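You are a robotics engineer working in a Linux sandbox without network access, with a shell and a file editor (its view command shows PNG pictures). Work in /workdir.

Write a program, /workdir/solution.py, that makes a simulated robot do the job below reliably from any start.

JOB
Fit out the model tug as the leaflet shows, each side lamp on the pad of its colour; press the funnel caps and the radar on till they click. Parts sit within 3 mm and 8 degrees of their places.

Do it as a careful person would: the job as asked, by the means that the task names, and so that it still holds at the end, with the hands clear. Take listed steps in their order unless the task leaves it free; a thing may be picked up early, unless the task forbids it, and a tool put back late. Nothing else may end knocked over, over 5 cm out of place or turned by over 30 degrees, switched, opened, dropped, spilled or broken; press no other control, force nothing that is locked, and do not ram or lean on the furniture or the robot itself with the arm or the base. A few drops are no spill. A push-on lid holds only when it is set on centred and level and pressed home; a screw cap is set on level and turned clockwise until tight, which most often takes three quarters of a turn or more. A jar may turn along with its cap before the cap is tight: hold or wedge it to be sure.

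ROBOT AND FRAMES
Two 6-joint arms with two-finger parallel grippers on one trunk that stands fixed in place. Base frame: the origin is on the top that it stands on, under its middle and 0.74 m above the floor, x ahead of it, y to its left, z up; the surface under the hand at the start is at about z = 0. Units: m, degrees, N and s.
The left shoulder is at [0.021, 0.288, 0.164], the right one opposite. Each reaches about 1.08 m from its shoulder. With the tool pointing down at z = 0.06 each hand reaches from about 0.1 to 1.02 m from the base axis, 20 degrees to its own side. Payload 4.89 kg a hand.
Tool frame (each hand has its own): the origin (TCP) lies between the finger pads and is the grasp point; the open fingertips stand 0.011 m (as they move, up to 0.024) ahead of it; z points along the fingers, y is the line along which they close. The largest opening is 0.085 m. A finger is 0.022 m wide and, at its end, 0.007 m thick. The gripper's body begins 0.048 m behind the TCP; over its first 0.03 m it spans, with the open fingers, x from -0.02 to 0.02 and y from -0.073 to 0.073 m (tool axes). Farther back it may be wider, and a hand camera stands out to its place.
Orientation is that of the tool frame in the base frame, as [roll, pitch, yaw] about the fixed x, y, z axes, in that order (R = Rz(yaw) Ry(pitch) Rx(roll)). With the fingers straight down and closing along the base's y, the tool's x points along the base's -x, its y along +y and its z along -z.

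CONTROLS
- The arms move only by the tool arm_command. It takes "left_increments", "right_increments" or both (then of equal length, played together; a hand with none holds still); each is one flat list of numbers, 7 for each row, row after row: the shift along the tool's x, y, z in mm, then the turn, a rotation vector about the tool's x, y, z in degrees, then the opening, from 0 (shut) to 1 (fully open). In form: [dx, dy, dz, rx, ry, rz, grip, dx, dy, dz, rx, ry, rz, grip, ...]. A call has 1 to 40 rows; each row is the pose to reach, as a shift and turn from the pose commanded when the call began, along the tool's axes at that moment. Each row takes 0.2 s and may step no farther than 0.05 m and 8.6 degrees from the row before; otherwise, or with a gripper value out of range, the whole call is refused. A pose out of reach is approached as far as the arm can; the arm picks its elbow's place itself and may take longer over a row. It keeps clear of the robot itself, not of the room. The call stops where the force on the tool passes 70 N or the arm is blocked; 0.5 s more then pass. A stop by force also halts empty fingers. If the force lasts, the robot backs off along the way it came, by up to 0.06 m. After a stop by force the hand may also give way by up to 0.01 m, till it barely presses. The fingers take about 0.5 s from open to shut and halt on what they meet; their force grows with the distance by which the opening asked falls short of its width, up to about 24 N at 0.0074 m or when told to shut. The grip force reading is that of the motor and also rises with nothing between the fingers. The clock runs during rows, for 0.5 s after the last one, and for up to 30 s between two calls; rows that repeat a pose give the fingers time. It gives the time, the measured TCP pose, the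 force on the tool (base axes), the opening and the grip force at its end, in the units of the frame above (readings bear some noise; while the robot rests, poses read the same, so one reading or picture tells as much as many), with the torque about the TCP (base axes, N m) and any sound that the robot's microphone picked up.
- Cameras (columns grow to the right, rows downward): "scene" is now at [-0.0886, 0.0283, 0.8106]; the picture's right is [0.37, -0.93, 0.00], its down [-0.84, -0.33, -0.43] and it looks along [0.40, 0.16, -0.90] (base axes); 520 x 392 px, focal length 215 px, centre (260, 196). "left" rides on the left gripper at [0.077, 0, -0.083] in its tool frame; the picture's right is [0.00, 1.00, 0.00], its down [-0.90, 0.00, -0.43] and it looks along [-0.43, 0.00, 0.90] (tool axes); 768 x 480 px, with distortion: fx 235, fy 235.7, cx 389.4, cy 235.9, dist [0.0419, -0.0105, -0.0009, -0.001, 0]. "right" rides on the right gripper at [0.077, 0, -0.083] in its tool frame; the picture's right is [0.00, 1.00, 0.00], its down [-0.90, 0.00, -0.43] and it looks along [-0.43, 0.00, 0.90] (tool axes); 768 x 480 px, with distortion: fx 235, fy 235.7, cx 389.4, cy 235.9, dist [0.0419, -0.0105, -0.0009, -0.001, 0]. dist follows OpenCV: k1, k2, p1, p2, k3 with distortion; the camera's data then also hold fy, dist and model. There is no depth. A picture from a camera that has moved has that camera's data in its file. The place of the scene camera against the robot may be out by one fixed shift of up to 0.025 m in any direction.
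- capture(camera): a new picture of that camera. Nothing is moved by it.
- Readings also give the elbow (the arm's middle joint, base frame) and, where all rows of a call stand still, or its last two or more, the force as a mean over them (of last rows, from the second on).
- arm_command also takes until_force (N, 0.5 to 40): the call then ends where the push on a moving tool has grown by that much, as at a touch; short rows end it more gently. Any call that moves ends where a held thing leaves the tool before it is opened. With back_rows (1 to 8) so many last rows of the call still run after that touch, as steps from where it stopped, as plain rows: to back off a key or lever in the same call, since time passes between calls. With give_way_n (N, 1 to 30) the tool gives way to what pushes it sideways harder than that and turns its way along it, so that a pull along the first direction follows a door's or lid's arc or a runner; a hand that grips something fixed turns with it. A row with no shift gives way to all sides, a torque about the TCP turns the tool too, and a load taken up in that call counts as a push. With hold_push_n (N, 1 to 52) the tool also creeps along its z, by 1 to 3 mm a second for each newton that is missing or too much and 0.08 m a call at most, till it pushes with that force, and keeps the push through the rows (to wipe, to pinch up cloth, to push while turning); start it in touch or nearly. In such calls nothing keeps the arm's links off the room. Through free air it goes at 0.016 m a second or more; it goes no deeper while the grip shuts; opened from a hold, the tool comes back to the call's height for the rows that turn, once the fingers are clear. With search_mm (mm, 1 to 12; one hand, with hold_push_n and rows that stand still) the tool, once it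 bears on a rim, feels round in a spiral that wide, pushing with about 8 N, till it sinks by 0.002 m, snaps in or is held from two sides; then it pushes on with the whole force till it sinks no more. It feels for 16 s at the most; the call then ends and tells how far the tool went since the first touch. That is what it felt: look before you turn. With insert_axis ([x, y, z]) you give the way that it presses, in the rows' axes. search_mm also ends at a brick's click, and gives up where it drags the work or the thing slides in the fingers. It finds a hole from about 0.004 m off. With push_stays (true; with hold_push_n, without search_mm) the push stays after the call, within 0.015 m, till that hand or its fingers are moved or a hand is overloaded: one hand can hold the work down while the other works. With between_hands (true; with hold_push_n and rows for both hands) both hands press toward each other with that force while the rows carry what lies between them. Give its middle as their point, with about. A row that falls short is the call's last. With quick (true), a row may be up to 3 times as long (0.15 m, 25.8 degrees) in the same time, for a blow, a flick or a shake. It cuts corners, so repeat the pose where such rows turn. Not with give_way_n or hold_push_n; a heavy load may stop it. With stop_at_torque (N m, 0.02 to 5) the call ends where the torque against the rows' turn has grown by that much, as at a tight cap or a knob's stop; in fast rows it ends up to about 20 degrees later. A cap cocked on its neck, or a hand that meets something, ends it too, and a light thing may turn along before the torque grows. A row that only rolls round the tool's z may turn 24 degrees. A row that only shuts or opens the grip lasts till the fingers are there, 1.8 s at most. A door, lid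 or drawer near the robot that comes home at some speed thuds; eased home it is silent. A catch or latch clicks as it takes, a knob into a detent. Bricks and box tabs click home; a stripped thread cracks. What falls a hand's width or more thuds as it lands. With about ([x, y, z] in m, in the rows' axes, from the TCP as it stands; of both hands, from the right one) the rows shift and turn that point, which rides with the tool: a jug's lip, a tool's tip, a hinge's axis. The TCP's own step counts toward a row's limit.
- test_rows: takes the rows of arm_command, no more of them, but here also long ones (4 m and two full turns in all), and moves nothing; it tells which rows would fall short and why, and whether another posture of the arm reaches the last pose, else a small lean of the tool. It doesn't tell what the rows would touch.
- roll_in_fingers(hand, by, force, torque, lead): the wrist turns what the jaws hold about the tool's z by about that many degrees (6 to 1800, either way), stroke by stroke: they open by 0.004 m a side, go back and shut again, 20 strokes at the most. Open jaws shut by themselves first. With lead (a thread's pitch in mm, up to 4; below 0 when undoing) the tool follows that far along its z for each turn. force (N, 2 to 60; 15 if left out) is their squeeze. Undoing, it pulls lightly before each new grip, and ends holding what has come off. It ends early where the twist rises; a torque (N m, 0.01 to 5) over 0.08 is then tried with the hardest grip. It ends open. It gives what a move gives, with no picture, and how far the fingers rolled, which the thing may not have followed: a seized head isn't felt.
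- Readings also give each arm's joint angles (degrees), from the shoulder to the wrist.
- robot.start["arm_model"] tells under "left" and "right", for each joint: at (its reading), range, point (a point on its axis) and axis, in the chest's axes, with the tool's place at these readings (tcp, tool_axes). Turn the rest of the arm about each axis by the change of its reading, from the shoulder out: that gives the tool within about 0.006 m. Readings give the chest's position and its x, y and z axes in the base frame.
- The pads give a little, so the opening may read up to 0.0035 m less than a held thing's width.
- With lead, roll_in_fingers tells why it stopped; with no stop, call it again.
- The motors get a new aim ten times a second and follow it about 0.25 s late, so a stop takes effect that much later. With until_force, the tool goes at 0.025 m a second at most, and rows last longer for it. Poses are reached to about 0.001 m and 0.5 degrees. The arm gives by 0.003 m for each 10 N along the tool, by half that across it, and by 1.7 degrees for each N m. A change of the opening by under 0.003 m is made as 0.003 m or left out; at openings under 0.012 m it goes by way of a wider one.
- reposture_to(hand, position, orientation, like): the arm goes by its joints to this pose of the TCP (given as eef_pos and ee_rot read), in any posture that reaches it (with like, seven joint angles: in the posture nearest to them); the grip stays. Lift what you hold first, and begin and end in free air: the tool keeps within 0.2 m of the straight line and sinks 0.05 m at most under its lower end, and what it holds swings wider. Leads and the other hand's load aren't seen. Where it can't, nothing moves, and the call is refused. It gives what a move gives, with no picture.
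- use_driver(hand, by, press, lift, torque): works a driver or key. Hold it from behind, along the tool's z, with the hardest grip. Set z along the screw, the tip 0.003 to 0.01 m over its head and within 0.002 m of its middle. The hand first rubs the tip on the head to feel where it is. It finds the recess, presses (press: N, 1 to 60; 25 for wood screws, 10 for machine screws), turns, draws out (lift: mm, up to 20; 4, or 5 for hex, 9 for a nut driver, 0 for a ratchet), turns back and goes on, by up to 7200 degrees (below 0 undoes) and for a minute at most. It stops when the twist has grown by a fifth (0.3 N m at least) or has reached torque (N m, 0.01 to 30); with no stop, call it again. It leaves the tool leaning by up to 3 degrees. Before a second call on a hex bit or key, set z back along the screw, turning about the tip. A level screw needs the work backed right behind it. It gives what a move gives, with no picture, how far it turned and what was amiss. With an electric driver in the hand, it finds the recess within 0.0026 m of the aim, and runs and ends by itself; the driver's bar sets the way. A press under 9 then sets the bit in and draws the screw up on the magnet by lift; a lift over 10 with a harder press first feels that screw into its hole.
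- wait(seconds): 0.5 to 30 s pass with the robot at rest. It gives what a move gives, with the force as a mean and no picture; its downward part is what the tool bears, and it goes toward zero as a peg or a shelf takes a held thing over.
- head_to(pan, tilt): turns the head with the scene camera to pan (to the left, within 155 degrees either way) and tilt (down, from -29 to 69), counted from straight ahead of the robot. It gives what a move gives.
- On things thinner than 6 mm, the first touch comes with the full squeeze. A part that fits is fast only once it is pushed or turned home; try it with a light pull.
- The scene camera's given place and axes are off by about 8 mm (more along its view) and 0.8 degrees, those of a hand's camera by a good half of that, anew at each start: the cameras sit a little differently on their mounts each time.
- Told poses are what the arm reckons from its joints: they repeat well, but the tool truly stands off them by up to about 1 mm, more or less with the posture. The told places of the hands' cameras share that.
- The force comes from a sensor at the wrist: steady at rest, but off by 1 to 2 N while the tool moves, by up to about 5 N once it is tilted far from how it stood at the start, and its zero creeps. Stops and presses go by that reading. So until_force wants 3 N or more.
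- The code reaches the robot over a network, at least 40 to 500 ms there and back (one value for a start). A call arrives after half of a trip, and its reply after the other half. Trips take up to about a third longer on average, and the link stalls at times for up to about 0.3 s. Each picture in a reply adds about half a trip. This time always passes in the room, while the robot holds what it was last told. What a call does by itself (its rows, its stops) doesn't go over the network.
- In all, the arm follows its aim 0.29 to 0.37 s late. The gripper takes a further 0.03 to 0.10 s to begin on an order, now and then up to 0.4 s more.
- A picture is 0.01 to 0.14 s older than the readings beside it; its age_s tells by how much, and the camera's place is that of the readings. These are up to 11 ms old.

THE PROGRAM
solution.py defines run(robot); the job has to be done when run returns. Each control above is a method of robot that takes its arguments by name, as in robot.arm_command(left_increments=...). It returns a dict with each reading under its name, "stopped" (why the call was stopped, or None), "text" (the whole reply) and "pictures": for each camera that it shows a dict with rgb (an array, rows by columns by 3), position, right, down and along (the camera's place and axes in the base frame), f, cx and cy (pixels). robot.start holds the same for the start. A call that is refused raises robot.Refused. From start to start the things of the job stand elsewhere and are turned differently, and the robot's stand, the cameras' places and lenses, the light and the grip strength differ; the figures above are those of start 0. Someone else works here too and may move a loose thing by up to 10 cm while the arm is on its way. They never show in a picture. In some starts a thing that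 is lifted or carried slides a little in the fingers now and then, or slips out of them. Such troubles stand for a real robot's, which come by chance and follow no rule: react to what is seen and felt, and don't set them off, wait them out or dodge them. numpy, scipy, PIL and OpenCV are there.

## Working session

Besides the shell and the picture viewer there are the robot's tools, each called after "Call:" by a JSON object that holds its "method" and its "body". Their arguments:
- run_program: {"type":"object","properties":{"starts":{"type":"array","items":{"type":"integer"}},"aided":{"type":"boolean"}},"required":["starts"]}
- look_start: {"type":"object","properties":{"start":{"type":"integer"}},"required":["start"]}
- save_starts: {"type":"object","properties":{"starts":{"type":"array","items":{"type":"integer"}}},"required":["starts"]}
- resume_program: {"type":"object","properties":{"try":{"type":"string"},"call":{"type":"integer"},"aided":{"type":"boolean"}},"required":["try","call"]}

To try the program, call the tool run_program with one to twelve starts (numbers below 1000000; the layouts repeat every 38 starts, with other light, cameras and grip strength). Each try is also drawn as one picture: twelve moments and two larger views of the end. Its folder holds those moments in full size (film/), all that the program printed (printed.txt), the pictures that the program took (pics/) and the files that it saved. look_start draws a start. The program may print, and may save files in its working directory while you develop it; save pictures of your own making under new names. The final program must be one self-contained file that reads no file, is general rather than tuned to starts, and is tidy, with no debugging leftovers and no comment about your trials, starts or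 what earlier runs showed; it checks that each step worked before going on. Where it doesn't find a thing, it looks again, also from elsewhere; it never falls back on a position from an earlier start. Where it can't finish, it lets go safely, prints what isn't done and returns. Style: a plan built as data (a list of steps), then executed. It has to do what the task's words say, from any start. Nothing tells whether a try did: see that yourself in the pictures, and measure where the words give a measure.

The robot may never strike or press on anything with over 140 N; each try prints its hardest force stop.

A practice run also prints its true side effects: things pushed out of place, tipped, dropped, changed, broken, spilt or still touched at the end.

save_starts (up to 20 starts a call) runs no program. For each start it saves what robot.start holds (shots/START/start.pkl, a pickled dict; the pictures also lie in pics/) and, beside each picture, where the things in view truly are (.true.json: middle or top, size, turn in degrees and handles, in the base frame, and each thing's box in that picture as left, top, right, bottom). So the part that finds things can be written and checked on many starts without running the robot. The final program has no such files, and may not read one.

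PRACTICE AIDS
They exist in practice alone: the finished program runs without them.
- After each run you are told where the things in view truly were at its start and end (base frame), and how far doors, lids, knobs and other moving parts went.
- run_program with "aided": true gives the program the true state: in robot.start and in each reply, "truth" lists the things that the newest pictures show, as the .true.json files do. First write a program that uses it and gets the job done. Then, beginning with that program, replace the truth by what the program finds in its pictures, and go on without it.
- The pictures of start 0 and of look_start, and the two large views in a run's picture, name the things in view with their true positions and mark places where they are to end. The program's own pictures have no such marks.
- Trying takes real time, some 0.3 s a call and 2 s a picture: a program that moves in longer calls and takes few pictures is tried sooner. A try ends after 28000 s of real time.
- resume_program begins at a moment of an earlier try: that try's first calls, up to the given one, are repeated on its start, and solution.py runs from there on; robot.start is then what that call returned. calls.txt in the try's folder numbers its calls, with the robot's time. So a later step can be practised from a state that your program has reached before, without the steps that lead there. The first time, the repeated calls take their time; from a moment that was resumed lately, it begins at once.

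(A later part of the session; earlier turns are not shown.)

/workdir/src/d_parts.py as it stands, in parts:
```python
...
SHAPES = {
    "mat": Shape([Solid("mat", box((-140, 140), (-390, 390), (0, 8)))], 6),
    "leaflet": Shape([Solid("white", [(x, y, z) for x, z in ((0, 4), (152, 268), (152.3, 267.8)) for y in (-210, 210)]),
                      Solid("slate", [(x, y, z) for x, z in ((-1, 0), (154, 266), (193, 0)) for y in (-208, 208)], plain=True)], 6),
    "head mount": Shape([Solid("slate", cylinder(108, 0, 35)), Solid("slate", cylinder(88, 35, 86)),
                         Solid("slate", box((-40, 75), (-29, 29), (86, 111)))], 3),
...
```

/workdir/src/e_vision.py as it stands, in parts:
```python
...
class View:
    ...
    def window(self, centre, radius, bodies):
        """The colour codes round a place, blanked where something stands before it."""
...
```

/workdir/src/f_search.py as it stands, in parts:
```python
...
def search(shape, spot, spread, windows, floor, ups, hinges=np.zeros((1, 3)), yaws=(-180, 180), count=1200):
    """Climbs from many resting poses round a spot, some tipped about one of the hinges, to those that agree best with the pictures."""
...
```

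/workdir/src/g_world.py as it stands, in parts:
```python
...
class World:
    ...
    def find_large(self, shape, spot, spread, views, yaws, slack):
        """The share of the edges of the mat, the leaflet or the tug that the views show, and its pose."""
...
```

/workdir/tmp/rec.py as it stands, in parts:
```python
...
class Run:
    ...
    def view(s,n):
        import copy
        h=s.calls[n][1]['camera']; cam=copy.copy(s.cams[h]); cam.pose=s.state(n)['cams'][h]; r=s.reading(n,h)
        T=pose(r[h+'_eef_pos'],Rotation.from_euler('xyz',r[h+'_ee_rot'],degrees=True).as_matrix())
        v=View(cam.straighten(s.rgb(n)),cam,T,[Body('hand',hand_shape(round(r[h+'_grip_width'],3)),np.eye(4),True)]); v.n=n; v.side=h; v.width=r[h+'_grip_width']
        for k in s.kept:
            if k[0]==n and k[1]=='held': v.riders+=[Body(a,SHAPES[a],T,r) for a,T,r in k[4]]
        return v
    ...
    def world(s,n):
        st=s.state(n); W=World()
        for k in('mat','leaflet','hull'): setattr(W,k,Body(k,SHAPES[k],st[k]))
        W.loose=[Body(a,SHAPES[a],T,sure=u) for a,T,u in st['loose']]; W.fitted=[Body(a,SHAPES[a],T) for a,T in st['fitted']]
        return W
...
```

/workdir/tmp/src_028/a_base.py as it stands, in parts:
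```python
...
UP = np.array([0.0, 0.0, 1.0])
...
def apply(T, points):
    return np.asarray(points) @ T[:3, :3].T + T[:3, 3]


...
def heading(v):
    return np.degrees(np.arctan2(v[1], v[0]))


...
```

View /workdir/runs/033_start325/film.png

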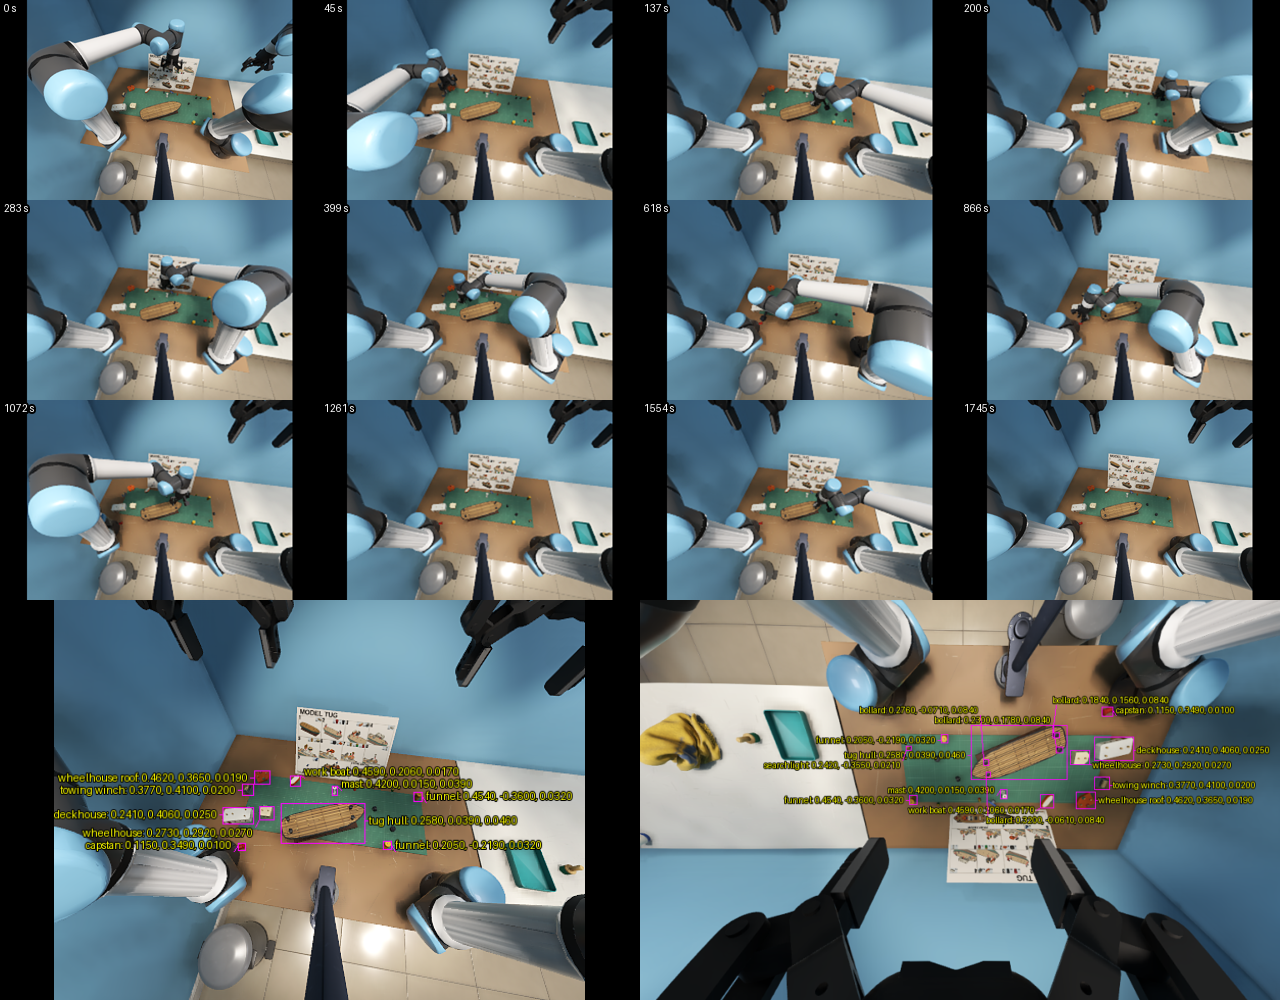

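```bash
cd /workdir && export OMP_NUM_THREADS=1 && for d in runs/0{23,25,26,27,33}_*; do echo -n "${d: -3}:"; grep " room " $d/log.txt | awk '{printf "%s/%s/%s ", $4,$5,$6}'; echo; done | awk '{print $1,$2,$3}' | column -c 200 | head -40
cat > tmp/h1.py <<'E'
exec(open('/workdir/tmp/rec.py').read())
R=Run('033_start325/'); n0=R.states[0]['n']; ns=[n for n in range(1,n0+1) if R.calls[n][0]=='capture']; A=[R.view(n) for n in ns]; V=A[:2]+A[2::2]; W=R.world(n0); W.loose=[]
shape=SHAPES['hull']; spot=W.mat.centre-(0.05,0,0)
for k in range(20):
    t=time.time(); windows=[(v,v.window(spot,1,[])) for v in V]
    F=search(shape,spot,.08,windows,W.floor,UP[None],yaws=(-180,180)); t1=time.time()-t
    print(k,' | '.join('%.2f %s %.0f'%(s,(apply(T,shape.centre)[:2]*1000).round(),heading(T[:3,0])) for s,T in F[:4]),'%.1fs'%t1)
t=time.time(); s,T=W.find_large(shape,spot,.08,V,(-180,180),(10,10,2,2,2,5)); print(s,apply(T,shape.centre),heading(T[:3,0]),time.time()-t)
E
python3 tmp/h1.py
```

```text
0 0.33 [259.  40.] -63 | 0.29 [258.  51.] 111 | 0.29 [258.  54.] 110 | 0.28 [256.  56.] 113 0.6s
1 0.33 [260.  40.] -65 | 0.29 [256.  56.] 113 | 0.28 [259.  48.] 111 | 0.28 [278.   4.] -63 0.2s
2 0.34 [261.  40.] -64 | 0.33 [260.  41.] -64 | 0.33 [262.  40.] -64 | 0.33 [259.  39.] -64 0.2s
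3 0.34 [260.  40.] -64 | 0.29 [267.  22.] -65 | 0.29 [254.  56.] 112 | 0.29 [259.  49.] 110 0.2s
4 0.34 [259.  44.] -63 | 0.34 [258.  41.] -65 | 0.31 [262.  32.] -65 | 0.30 [265.  28.] -65 0.2s
5 0.34 [258.  45.] -64 | 0.34 [261.  41.] -65 | 0.34 [261.  40.] -64 | 0.33 [260.  42.] -64 0.2s
6 0.31 [264.  31.] -64 | 0.30 [269.  24.] -64 | 0.29 [256.  55.] 113 | 0.29 [258.  49.] 112 0.2s
7 0.34 [258.  45.] -63 | 0.34 [257.  46.] -64 | 0.32 [260.  37.] -65 | 0.29 [254.  55.] 111 0.2s
8 0.30 [263.  32.] -66 | 0.29 [248.  69.] 116 | 0.29 [258.  49.] 112 | 0.29 [243.  74.] 116 0.2s
9 0.30 [266.  29.] -64 | 0.29 [258.  49.] 112 | 0.29 [259.  46.] 112 | 0.28 [244.  76.] 116 0.2s
10 0.34 [259.  40.] -65 | 0.34 [260.  41.] -64 | 0.34 [261.  39.] -65 | 0.34 [259.  41.] -66 0.2s
11 0.34 [261.  41.] -65 | 0.34 [259.  41.] -64 | 0.33 [261.  41.] -63 | 0.29 [255.  55.] 112 0.2s
12 0.33 [260.  43.] -66 | 0.30 [267.  20.] -67 | 0.28 [256.  55.] 112 | 0.28 [259.  46.] 111 0.2s
13 0.33 [258.  44.] -65 | 0.33 [258.  47.] -63 | 0.29 [254.  54.] 111 | 0.28 [245.  73.] 116 0.2s
14 0.34 [260.  41.] -65 | 0.34 [259.  44.] -64 | 0.33 [256.  45.] -64 | 0.30 [268.  26.] -65 0.2s
15 0.34 [261.  40.] -64 | 0.34 [258.  42.] -65 | 0.30 [266.  21.] -67 | 0.29 [257.  51.] 113 0.2s
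16 0.33 [259.  40.] -66 | 0.33 [257.  43.] -64 | 0.30 [268.  23.] -64 | 0.29 [273.  19.] -64 0.2s
17 0.34 [261.  39.] -64 | 0.33 [260.  39.] -65 | 0.29 [250.  63.] 115 | 0.29 [257.  54.] 113 0.2s
18 0.29 [249.  66.] 115 | 0.29 [258.  50.] 111 | 0.29 [256.  54.] 113 | 0.29 [259.  50.] 111 0.2s
19 0.34 [257.  45.] -64 | 0.34 [258.  41.] -65 | 0.33 [259.  41.] -63 | 0.33 [260.  44.] -65 0.2s
0.35509520240626263 [0.26 0.04 0.05] -64.03733429801282 2.9704415798187256bash: column: command not found
```

```bash
cd /workdir && cat src/g_world.py && cat tmp/h1.py && wc -l src/*.py
```

```text
# ---------------------------------------------------------------- what is where

KIT = {"deckhouse": 1, "roof": 1, "wheelhouse": 1, "work boat": 1, "funnel": 2, "capstan": 1, "radar": 1, "winch": 1,
       "mast": 1, "funnel cap": 2, "red lamp": 1, "green lamp": 1, "searchlight": 1, "bollard": 4}
ROUND = {"funnel", "capstan", "mast", "funnel cap", "red lamp", "green lamp", "bollard"}
TWO_WAY = {"work boat", "winch", "radar"}
SWIVELS = {"searchlight": 360, "radar": 180}  # parts that can turn on their peg, and after what turn they look the same
RING = np.array([rot("z", angle)[0] for angle in range(0, 360, 15)])
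ABOARD = 0.06  # a thing whose middle is higher than this lies on the tug


def middle_frame(body):
    return pose(body.centre, rot("z", heading(body.pose[:3, 0])))


class World:
    def __init__(self):
        self.mat = self.leaflet = self.hull = None
        self.mount, self.loose, self.fitted = Body("head mount", SHAPES["head mount"], np.eye(4)), [], []

    @property
    def bodies(self):
        return [body for body in (self.mount, self.leaflet, self.hull, *self.fitted, *self.loose) if body]

    def parts(self, name):
        """The loose parts of this kind."""
        return [part for part in self.loose if part.name == name]

    def at_turn_of(self, part):
        """The world as it will be when the last part of this kind is due, with no other part left loose."""
        future, last = copy.copy(self), max(k for k, step in enumerate(PLAN) if step.part == part.name)
        future.loose, future.fitted = [part], [Body(step.part, SHAPES[step.part], self.hull.pose @ step.place) for step in PLAN[:last]]
        return future

    def off_mat(self, points):
        """How far the points lie outside the mat's edge; below 0 inside."""
        offset = np.abs((points[..., :2] - self.mat.pose[:2, 3]) @ self.mat.pose[:2, :2]) - self.mat.shape.corners.max(axis=0)[:2]
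        return np.maximum(offset[..., 0], offset[..., 1])

    def floor(self, points, margin=0):
        return MAT_HEIGHT * (self.off_mat(points) < margin) if self.mat else 0 * points[..., 0]

    def ground(self, aboard):
        """The floor's height as a function; aboard, that of the tug's upper faces, pegs aside, where they are higher."""
        if not aboard:
            return self.floor
        points = np.vstack([apply(body.pose, body.shape.skin[body.shape.skin[:, 6] != PAINT_INDEX["peg"], :3])
                            for body in (self.hull, *self.fitted)])
        corner, heights = self.hull.centre[:2] - 0.2, np.zeros((200, 200))

        def cells(points):
            return tuple(np.moveaxis(np.clip((points[..., :2] - corner) / 0.002, 0, 199).astype(int), -1, 0))

        np.maximum.at(heights, cells(points), points[:, 2])
        heights = ndimage.grey_closing(heights, 5)
        return lambda points: np.maximum(self.floor(points), heights[cells(points)])

    def best_views(self, centre, views, count, ignore=None):
        """Of the views that see this place, near ones from differing directions."""
        others, offers, chosen = [body for body in self.bodies if body is not ignore], [], []
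        for view in views:
            point = apply(inverse(view.pose), centre + np.array([[0, 0, 0.006], [0, 0, 0.015]]))
            if point[0, 2] > 0.04 and view.camera.frames(view.camera.project(point), 8).all() and not view.hidden(point, others).any():
                offers.append((view, unit(view.pose[:3, 3] - centre), np.linalg.norm(point[0])))
        while offers and len(chosen) < count:
            offers.sort(key=lambda offer: offer[2] * (1 + sum(np.exp(-angle_between(offer[1], taken[1]) / 20) for taken in chosen)))
            chosen.append(offers.pop(0))
        return [view for view, _, reach in chosen if reach < 2.2 * chosen[0][2]]

    def hinges(self, spot, radius):
        """The axes about which a thing at this spot may be tipped: any on the tug, one at the mat's edge, else none."""
        if spot[2] > ABOARD:
            return RING
        steps = 0.008 * np.eye(3)
        outward = unit(self.off_mat(spot + steps) - self.off_mat(spot - steps))
        return np.cross(UP, outward)[None] * (abs(self.off_mat(spot)) < radius + 0.006)

    def edge_share(self, body, views, shape):
        """The share of a shape's edges that the views show at the body's pose."""
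        drawn, others = replace(body, shape=shape), [other for other in self.bodies if other is not body]
        return fit([Unknown([], body.pose, (1,) * 6)], [(view, drawn) for view in views], others, (1.5,))

    def sockets_show(self, body, views):
        """From -1 to 1: whether the views that face the body's foot show its sockets as dark spots."""
        others, total, weight = [other for other in self.bodies if other is not body], 0, 0.5
        for view, socket in itertools.product(views, SOCKETS.get(body.name, [(0, 0)])):
            T = view.seen(body) @ pose(np.r_[socket, 0] * MM)
            points, facing = apply(T, np.r_[0.0015 * RING, 0.005 * RING]), min(1, (70 - angle_between(T[:3, 2], T[:3, 3])) / 30)
            pixels = view.camera.project(points)
            if facing > 0 and view.camera.frames(pixels).all() and not view.hidden(points, others).any():
                inner, outer = np.median(view.colours(pixels).mean(axis=1).reshape(2, -1), axis=1)
                total += facing * np.clip((0.78 * outer - inner) / (0.15 * outer + 6), -1, 1)
                weight += facing
        return total / weight

    def detail(self, body, views):
        """How well the body's edges, pegs and sockets show; they tell poses apart that fill the same space."""
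        edges, pegs = (self.edge_share(body, views, shape) for shape in (body.shape, body.shape.pegs))
        return 2 * edges + 2.5 * pegs + 0.6 * self.sockets_show(body, views)

    def recognise(self, name, spot, views, tries=3):
        """The part of this kind that best explains the pictures of a spot, or None. The search is repeated while few edges match."""
        shape, views, best = SHAPES[name], self.best_views(spot, views, 4), []
        windows = [(view, view.window(spot, 1.4 * shape.radius + 0.006, self.bodies)) for view in views]
        hinges, ground = self.hinges(spot, shape.radius), self.ground(spot[2] > ABOARD)

        def refined(T):
            body, tipping = Body(name, shape, T), 8 if hinges.any() else 2
            unknown = Unknown([body], middle_frame(body), (2, 2, 1.5, tipping, tipping, 8))
            body.edges = fit([unknown], [(view, body) for view in views], self.bodies, (3, 2, 1.5))
            body.mark = body.edges + agreement(shape, body.pose[None, :3, :3], body.pose[None, :3, 3], windows)[0] - 0.25 * (tilt(T) > 135)
            return body

        for _ in range(tries if views else 0):
            found, poses = search(shape, spot, 0.25 * shape.radius, windows, ground, shape.rests, hinges), []
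            if found[0][0] < 0.2:
                break
            for score, T in found:
                if score > found[0][0] - 0.2 and all(self.differs(name, T, other) for other in poses):
                    poses.append(T)
            options = sorted(map(refined, poses), key=lambda body: body.mark + 2 * body.edges)
            best += {round(tilt(body.pose) / 90): body for body in options}.values()  # the best one standing, lying and on its head
            for _ in range(8):
                rivals = [refined(T) for body in best for T in self.lookalikes(name, body.pose, reversing=True)]
                best = [max(best + rivals, key=lambda body: body.mark + self.detail(body, views))]
                if best[0] not in rivals:
                    break
            if best[0].edges > 0.15 or best[0].mark < 0.4:
                break
        return best[0] if best else None

    @staticmethod
    def lookalikes(name, T, reversing=False):
        """The poses that fill nearly the same space; reversing, also those that swap the foot and the top."""
        middle, axis = SHAPES[name].middle, "y" if name in TWO_WAY else "z"
        angles = () if name in ROUND or name == "radar" else (180,) if name == "deckhouse" else (90, 180, 270)
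        turns = [turn(axis, angle) for angle in angles]
        if reversing and name not in TWO_WAY:
            flip = pose(rotation=T[:3, :3].T @ rot("z", 180) @ T[:3, :3]) if 45 < tilt(T) < 135 else turn("x", 180)
            turns += [flip] + [flip @ other for other in turns]
        return [T @ pose(middle) @ other @ pose(-middle) for other in turns]

    @staticmethod
    def differs(name, A, B):
        centre, spin = SHAPES[name].centre, angle_between(A[:3, 0], B[:3, 0])
        spin = 0 if name in ROUND else min(spin, 180 - spin) if name in TWO_WAY else spin
        return spin > 20 or angle_between(A[:3, 2], B[:3, 2]) > 15 or np.linalg.norm(apply(A, centre) - apply(B, centre)) > 0.005

    def taken(self, spot):
        """Whether a known body or the robot stands at this spot."""
        near = [body for body in self.bodies if np.linalg.norm(body.centre - spot) < body.shape.radius + 0.01]
        return (np.hypot(spot[0] - BASE_XY[0], abs(spot[1]) - BASE_XY[1]) < 0.088 or
                any(solid.depth(apply(inverse(body.pose), spot[None]))[0] > -0.004 for body in near for solid in body.shape.solids))

    def missing(self):
        names = [body.name for body in self.loose + self.fitted]
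        return [name for name, count in KIT.items() for _ in range(count - names.count(name))]

    def find_parts(self, views, names=KIT, lowest=0.45, aboard=True):
        """Adds the missing parts that the views show; sure matches go first, so each spot gets the kind that suits it."""
        votes, offers = Votes(views, self.ground(aboard), [body for body in self.bodies if body not in self.loose]), []
        spots = {name: votes.spots(SHAPES[name]) for name in names if name in self.missing()}
        for least, tries in ((1.05, 1), (0.85, 4), (0.7, 8), (lowest, 8)):
            for name in (name for name in spots if name in self.missing()):
                free, count = [spot for spot in spots[name] if not self.taken(spot)], tries * self.missing().count(name)
                offers += filter(None, (self.recognise(name, spot, views) for spot in free[:count]))
                spots[name] = free[count:]
            for body in sorted(offers, key=lambda body: -body.mark - 2 * min(body.edges, 0.15)):
                needed = max(least, lowest, 0.6 * (body.centre[2] > ABOARD))
                if body.mark > needed and body.name in self.missing() and not self.taken(body.centre):
                    body.sure = body.mark > 0.7 and body.name in ROUND and self.level_height(body) is not None
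                    self.loose.append(body)

    def find_large(self, shape, spot, spread, views, yaws, slack):
        """The share of the edges of the mat, the leaflet or the tug that the views show, and its pose."""
        windows = [(view, view.window(np.array(spot), 1, [])) for view in views]
        body = Body("large", shape, search(shape, np.array(spot), spread, windows, self.floor, UP[None], yaws=yaws)[0][1])
        unknown, sightings = Unknown([body], middle_frame(body), slack), [(view, body) for view in views]
        length, breadth = ("xs", "ys") if np.ptp(shape.corners, axis=0).argmax() == 0 else ("ys", "xs")
        flips = [np.eye(4), turn("z", 180)] if np.ptp(yaws) > 180 else [np.eye(4)]
        fit_from([T @ flip for T in grid(**{length: range(-40, 41, 20)}) for flip in flips], unknown, sightings, [], (12, 7, 4))
        fit_from(grid(**{breadth: range(-24, 25, 8)}), unknown, sightings, [], (6, 4, 3))
        return fit_from(grid(**{length: range(-15, 16, 5)}), unknown, sightings, [], (6, 4, 3)), body.pose

    def find_room(self, views):
        """Finds the mat, the leaflet behind it and the hull. Returns whether all three show well."""
        def found(name, spot, spread, yaws, slack):
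            share, T = self.find_large(SHAPES[name], spot, spread, views, yaws, slack)
            return Body(name, SHAPES[name], T, mark=0.8 * share, sure=True)

        self.mat = None
        self.mat = found("mat", (0.32, 0, 0), 0.06, (-15, 15), (10, 10, 0.02, 0.002, 0.002, 3))
        self.leaflet = found("leaflet", apply(self.mat.pose, (0.27, 0, 0)), 0.03, (-15, 15), (10, 10, 0.1, 0.02, 0.3, 3))
        self.hull = found("hull", self.mat.centre - (0.05, 0, 0), 0.08, (-180, 180), (10, 10, 2, 2, 2, 5))
        dev.log('room', self.mat.mark, self.leaflet.mark, self.hull.mark)  #dev
        return min(body.mark for body in (self.mat, self.leaflet, self.hull)) > 0.056

    def find_hull(self, views):
        """Finds the hull anew, with what is on it, near where it was. Returns whether it shows well there."""
        before, yaw = self.hull.pose, heading(self.hull.pose[:3, 0])
        tug = Shape([solid.moved(inverse(before) @ body.pose) for body in (self.hull, *self.fitted) for solid in body.shape.solids], 2.5)
        _, found = self.find_large(tug, self.hull.centre, 0.04, views, (yaw - 45, yaw + 45), (10, 10, 1, 1, 1, 5))
        dev.log("FIND HULL", _, dev.change(self.hull.pose, found))  #dev
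        self.move_hull(found)
        if self.track_hull(views, self.hull.centre):
            return True
        self.move_hull(before)
        return False

    def level_height(self, body):
        """The height of the floor if the body can only stand level on it, else None."""
        if tilt(body.pose) > 12 or body.pose[2, 3] > MAT_HEIGHT + 0.004:
            return None
        if self.off_mat(apply(body.pose, body.shape.corners[body.shape.corners[:, 2] < MM])).max() < 0.001:
            return MAT_HEIGHT
        return 0.0 if self.off_mat(apply(body.pose, body.shape.cloud)).min() > 0.001 and body.pose[2, 3] < 0.004 else None

    def unknown(self, body, slack):
        """The moves open to a body; one that stands level is first set level on its floor."""
        unknown, height = Unknown([body], middle_frame(body), slack), self.level_height(body)
        if height is not None:
            unknown = Unknown([body], body.pose, (*slack[:2], 0.02, 0.02, 0.02, slack[5]))
            unknown.start = pose((*body.pose[:2, 3], height), turn_onto(body.pose[:3, 2], UP) @ body.pose[:3, :3])
            unknown.move_to(unknown.start)
        return unknown

    def calibrate(self, views, pads):
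        """Fits the cameras' mounts and the things' poses to each other; pads are sightings of each hand's own pads."""
        cameras = [Unknown([view.camera], view.camera.pose, (3, 3, 3, 0.6, 0.6, 0.6)) for view, _ in pads]
        things = [self.unknown(body, (2, 2, 2, 3, 3, 3)) for body in (self.hull, *self.loose)]
        things.append(Unknown([self.mat], self.mat.pose, (3, 3, 0.02, 0.002, 0.002, 1)))
        sightings = [(view, body) for body in self.loose for view in self.best_views(body.centre, views, 6, body)]
        sightings += [(view, body) for body in (self.mat, self.hull) for view in views]
        fit(cameras + things, sightings + pads, self.bodies, (2, 1.5) if self.loose else (6, 4, 2.5, 1.5),
            lambda body, points: 8 if body.rides else 0.3 if body is self.mat else 1)

    def mark(self, body, views):
        """Up to 2: how well the body's edges and colours agree with the views."""
        edges, others = self.edge_share(body, views, body.shape), [other for other in self.bodies if other is not body]
        windows = [(view, view.window(body.centre, 1.3 * body.shape.radius, others)) for view in views]
        return edges + agreement(body.shape, body.pose[None, :3, :3], body.pose[None, :3, 3], windows)[0]

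    def confirm(self, part, view):
        """Refits a loose part to a new view. Returns whether it is still about where it was."""
        before = part.pose  #dev
        sightings = [(each, part) for each in [view] + part.views * (self.level_height(part) is None)]
        fit_from(grid((0, -2, 2), (0, -2, 2)), self.unknown(part, (2, 2, 1, 3, 3, 5)), sightings, self.bodies, (4, 2.5, 1.5))
        dev.log("confirm", self.mark(part, [view]), part.mark, dev.change(before, part.pose))  #dev
        dev.keep("confirm", view, [part], before)  #dev
        return self.mark(part, [view]) > 0.35 * part.mark

    def settle_held(self, held, view):
        """Refits a part on which the fingers have just closed; it still rests where it lay."""
        unknown = Unknown([held], pose(held.centre), (0.7, 0.3, 0.3, 1, 1.5, 1))
        fit([unknown], [(view, held)], [], (3, 2, 1.5))
        dev.log("settled", 0, unknown.moved[:3] * 1000, np.degrees(unknown.moved[3:]))  #dev
        dev.keep("held", view, [held])  #dev

    def track_held(self, held, view):
        """Follows a part in the fingers. One that has stayed or slid straight down is still sure; one that was shoved aside is not."""
        before, down = held.pose, turn_onto(UP, unit(-view.tool[2, :3] * (1, 0, 1)))
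        sole = View(view.image, view.camera, view.tool, [body for body in view.riders if body is not held])

        def moved_by(shifts, slack):
            moved = replace(held, pose=before)
            offsets = [T @ turn("y", pitch) for T in shifts for pitch in (0, -8, 8)]
            return fit_from(offsets, Unknown([moved], pose(moved.centre, down), slack), [(sole, moved)], [], (3, 2, 1.5)), moved.pose

        share = fit([Unknown([held], pose(held.centre), (0.15, 0.15, 0.15, 0.4, 0.6, 0.4))], [(view, held)], [], (2, 1.5))
        slid = moved_by(grid(zs=range(2, 13, 2)), (0.4, 0.3, 1.5, 1, 3, 1))
        dev.log("SLID" if slid[0] > 1.4 * share + 0.02 else "held", share, slid[0], dev.change(pose(apply(before, held.shape.centre), before[:3, :3]), pose(apply(slid[1], held.shape.centre), slid[1][:3, :3])))  #dev
        if slid[0] > 1.4 * share + 0.02:
            share, held.pose = slid
        if share < 0.17:
            shoved = moved_by(grid(xs=(-6, -4, -2, 2, 4, 6)), (1.5, 0.3, 0.4, 1, 3, 1))
            if shoved[0] > 1.5 * share + 0.05:
                held.pose = shoved[1]
                held.sure &= np.linalg.norm(held.centre - apply(before, held.shape.centre)) < 0.0012
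                dev.log("SHOVED", shoved[0], dev.change(before, shoved[1]))  #dev
        dev.keep("held", view, [held], before)  #dev

    def move_hull(self, T):
        Unknown([self.hull, *self.fitted], self.hull.pose, (1,) * 6).move_to(T)

    def track_hull(self, views, focus):
        """Refits the hull with what is on it; edges near the focus count most. Returns whether it is still about where it was.

        Its fender and the seams of its planks can pass for the deck's edge, so the fit sets out from several places."""
        hull, bodies = self.hull, [self.hull, *self.fitted]
        sightings, before = [(view, body) for view in views for body in bodies], hull.pose
        pivot = pose(apply(inverse(before), focus))

        def nearness(body, points):
            return 0.2 + 1 / (1 + np.sum((apply(body.pose, points) - focus) ** 2, axis=1) / 0.04 ** 2)

        def refit(offset):
            self.move_hull(before @ offset)
            fit([Unknown(bodies, hull.pose @ pivot, (2, 2, 0.05, 0.02, 0.02, 1))], sightings, self.bodies, (3.5, 2))
            share = fit([Unknown(bodies, hull.pose @ pivot, (2, 2, 1, 0.5, 0.5, 1.5))], sightings, self.bodies, (2.5, 1.5), nearness)
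            return share * np.exp(-distance(before @ pivot, hull.pose @ pivot) / 0.025), share, hull.pose

        options = []
        for offsets in (grid(ys=(0, -1.6, 1.6)), grid((-4, 0, 4), (-5.5, -3.3, 0, 3.3, 5.5))):
            options += map(refit, offsets)
            _, share, found = max(options, key=lambda option: option[0])
            if share > 0.7 * hull.mark:
                break
        stayed = share > 0.45 * hull.mark
        self.move_hull(found if stayed else before)
        hull.mark += 0.2 * (share - hull.mark) * stayed
        dev.log("hull" if len(options) < 4 else "HULL wide", share, dev.change(before, found))  #dev
        dev.keep("hull", views[0], bodies)  #dev
        return stayed

    @staticmethod
    def at(part, seat):
        """Whether the part's pose is that of the seat, as near as the job asks."""
        spin = angle_between(part.pose[:3, 0], seat[:3, 0])
        spin = 0 if part.name in ROUND else min(spin, 180 - spin) if part.name in TWO_WAY else spin
        return distance(seat, part.pose) < 0.0025 and max(spin, angle_between(part.pose[:3, 2], seat[:3, 2])) < 5

    @staticmethod
    def bears(part, other):
        """Whether the other part stands on this one."""
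        foot = apply(inverse(part.pose), other.pose[:3, 3] - 0.002 * UP)
        return any(solid.depth(foot[None])[0] > 0 for solid in part.shape.solids)

    def sits(self, part, views):
        """Whether the views show a fitted part at its place, and the right way round."""
        seat, options = part.pose, []
        spun = [seat @ turn("z", spin) for spin in range(15, SWIVELS.get(part.name, 0), 15)]
        for T in (seat, *(spun or self.lookalikes(part.name, seat))):
            part.pose = T
            fit([Unknown([part], pose(part.centre, T[:3, :3]), (1, 1, 1, 1.5, 1.5, 6))], [(view, part) for view in views], self.bodies)
            options.append((self.mark(part, views) + self.detail(part, views) + 0.15 * (T is seat), part.pose))
        part.pose = max(options, key=lambda option: option[0])[1]
        shows = self.edge_share(part, views, part.shape) > 0.11 or part.name in ROUND and self.mark(part, views) > 0.45
        dev.log("sits", part.name, self.mark(part, views), self.edge_share(part, views, part.shape), dev.change(seat, part.pose), np.array([100 * o[0] for o in options[:4] if len(options) > 1]))  #dev
        dev.keep("sits", views[0], [part], seat)  #dev
        good, part.pose = shows and self.at(part, seat), seat
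        part.views = views if part.name == "roof" else []
        return good

    def place_of(self, step):
        """A step's place in the hull's frame; a lamp goes on the side where the roof shows the pad of its colour."""
        place = step.place
        if step.pad is None:
            return place
        roof = next(body for body in self.fitted if body.name == "roof")

        def likeness(place):
            total = 0
            for view in roof.views:
                points = apply(view.seen(self.hull) @ place, 0.0055 * RING + 0.0004 * UP)
                pixels = view.camera.project(points[~view.hidden(points, [roof])])
                red, green, _ = np.log(view.colours(pixels[view.camera.frames(pixels)]) + 20).T
                total += np.mean(green - red if step.pad == "green" else red - green) if len(red) else 0
            return total

        dev.log("pads", step.pad, likeness(place), likeness(mirrored(place, -1)))  #dev
        return max(place, mirrored(place, -1), key=likeness)
exec(open('/workdir/tmp/rec.py').read())
R=Run('033_start325/'); n0=R.states[0]['n']; ns=[n for n in range(1,n0+1) if R.calls[n][0]=='capture']; A=[R.view(n) for n in ns]; V=A[:2]+A[2::2]; W=R.world(n0); W.loose=[]
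shape=SHAPES['hull']; spot=W.mat.centre-(0.05,0,0)
for k in range(20):
    t=time.time(); windows=[(v,v.window(spot,1,[])) for v in V]
    F=search(shape,spot,.08,windows,W.floor,UP[None],yaws=(-180,180)); t1=time.time()-t
    print(k,' | '.join('%.2f %s %.0f'%(s,(apply(T,shape.centre)[:2]*1000).round(),heading(T[:3,0])) for s,T in F[:4]),'%.1fs'%t1)
t=time.time(); s,T=W.find_large(shape,spot,.08,V,(-180,180),(10,10,2,2,2,5)); print(s,apply(T,shape.centre),heading(T[:3,0]),time.time()-t)
   110 src/a_base.py
    61 src/b_kin.py
    51 src/c_paints.py
   141 src/c_shapes.py
    33 src/d_hand.py
    79 src/d_parts.py
   237 src/e_vision.py
    93 src/f_search.py
   363 src/g_world.py
   142 src/h_space.py
   287 src/i_moves.py
    30 src/j_plan.py
    80 src/k_hand.py
   433 src/l_job.py
    99 src/z_dev.py
  2239 total
```

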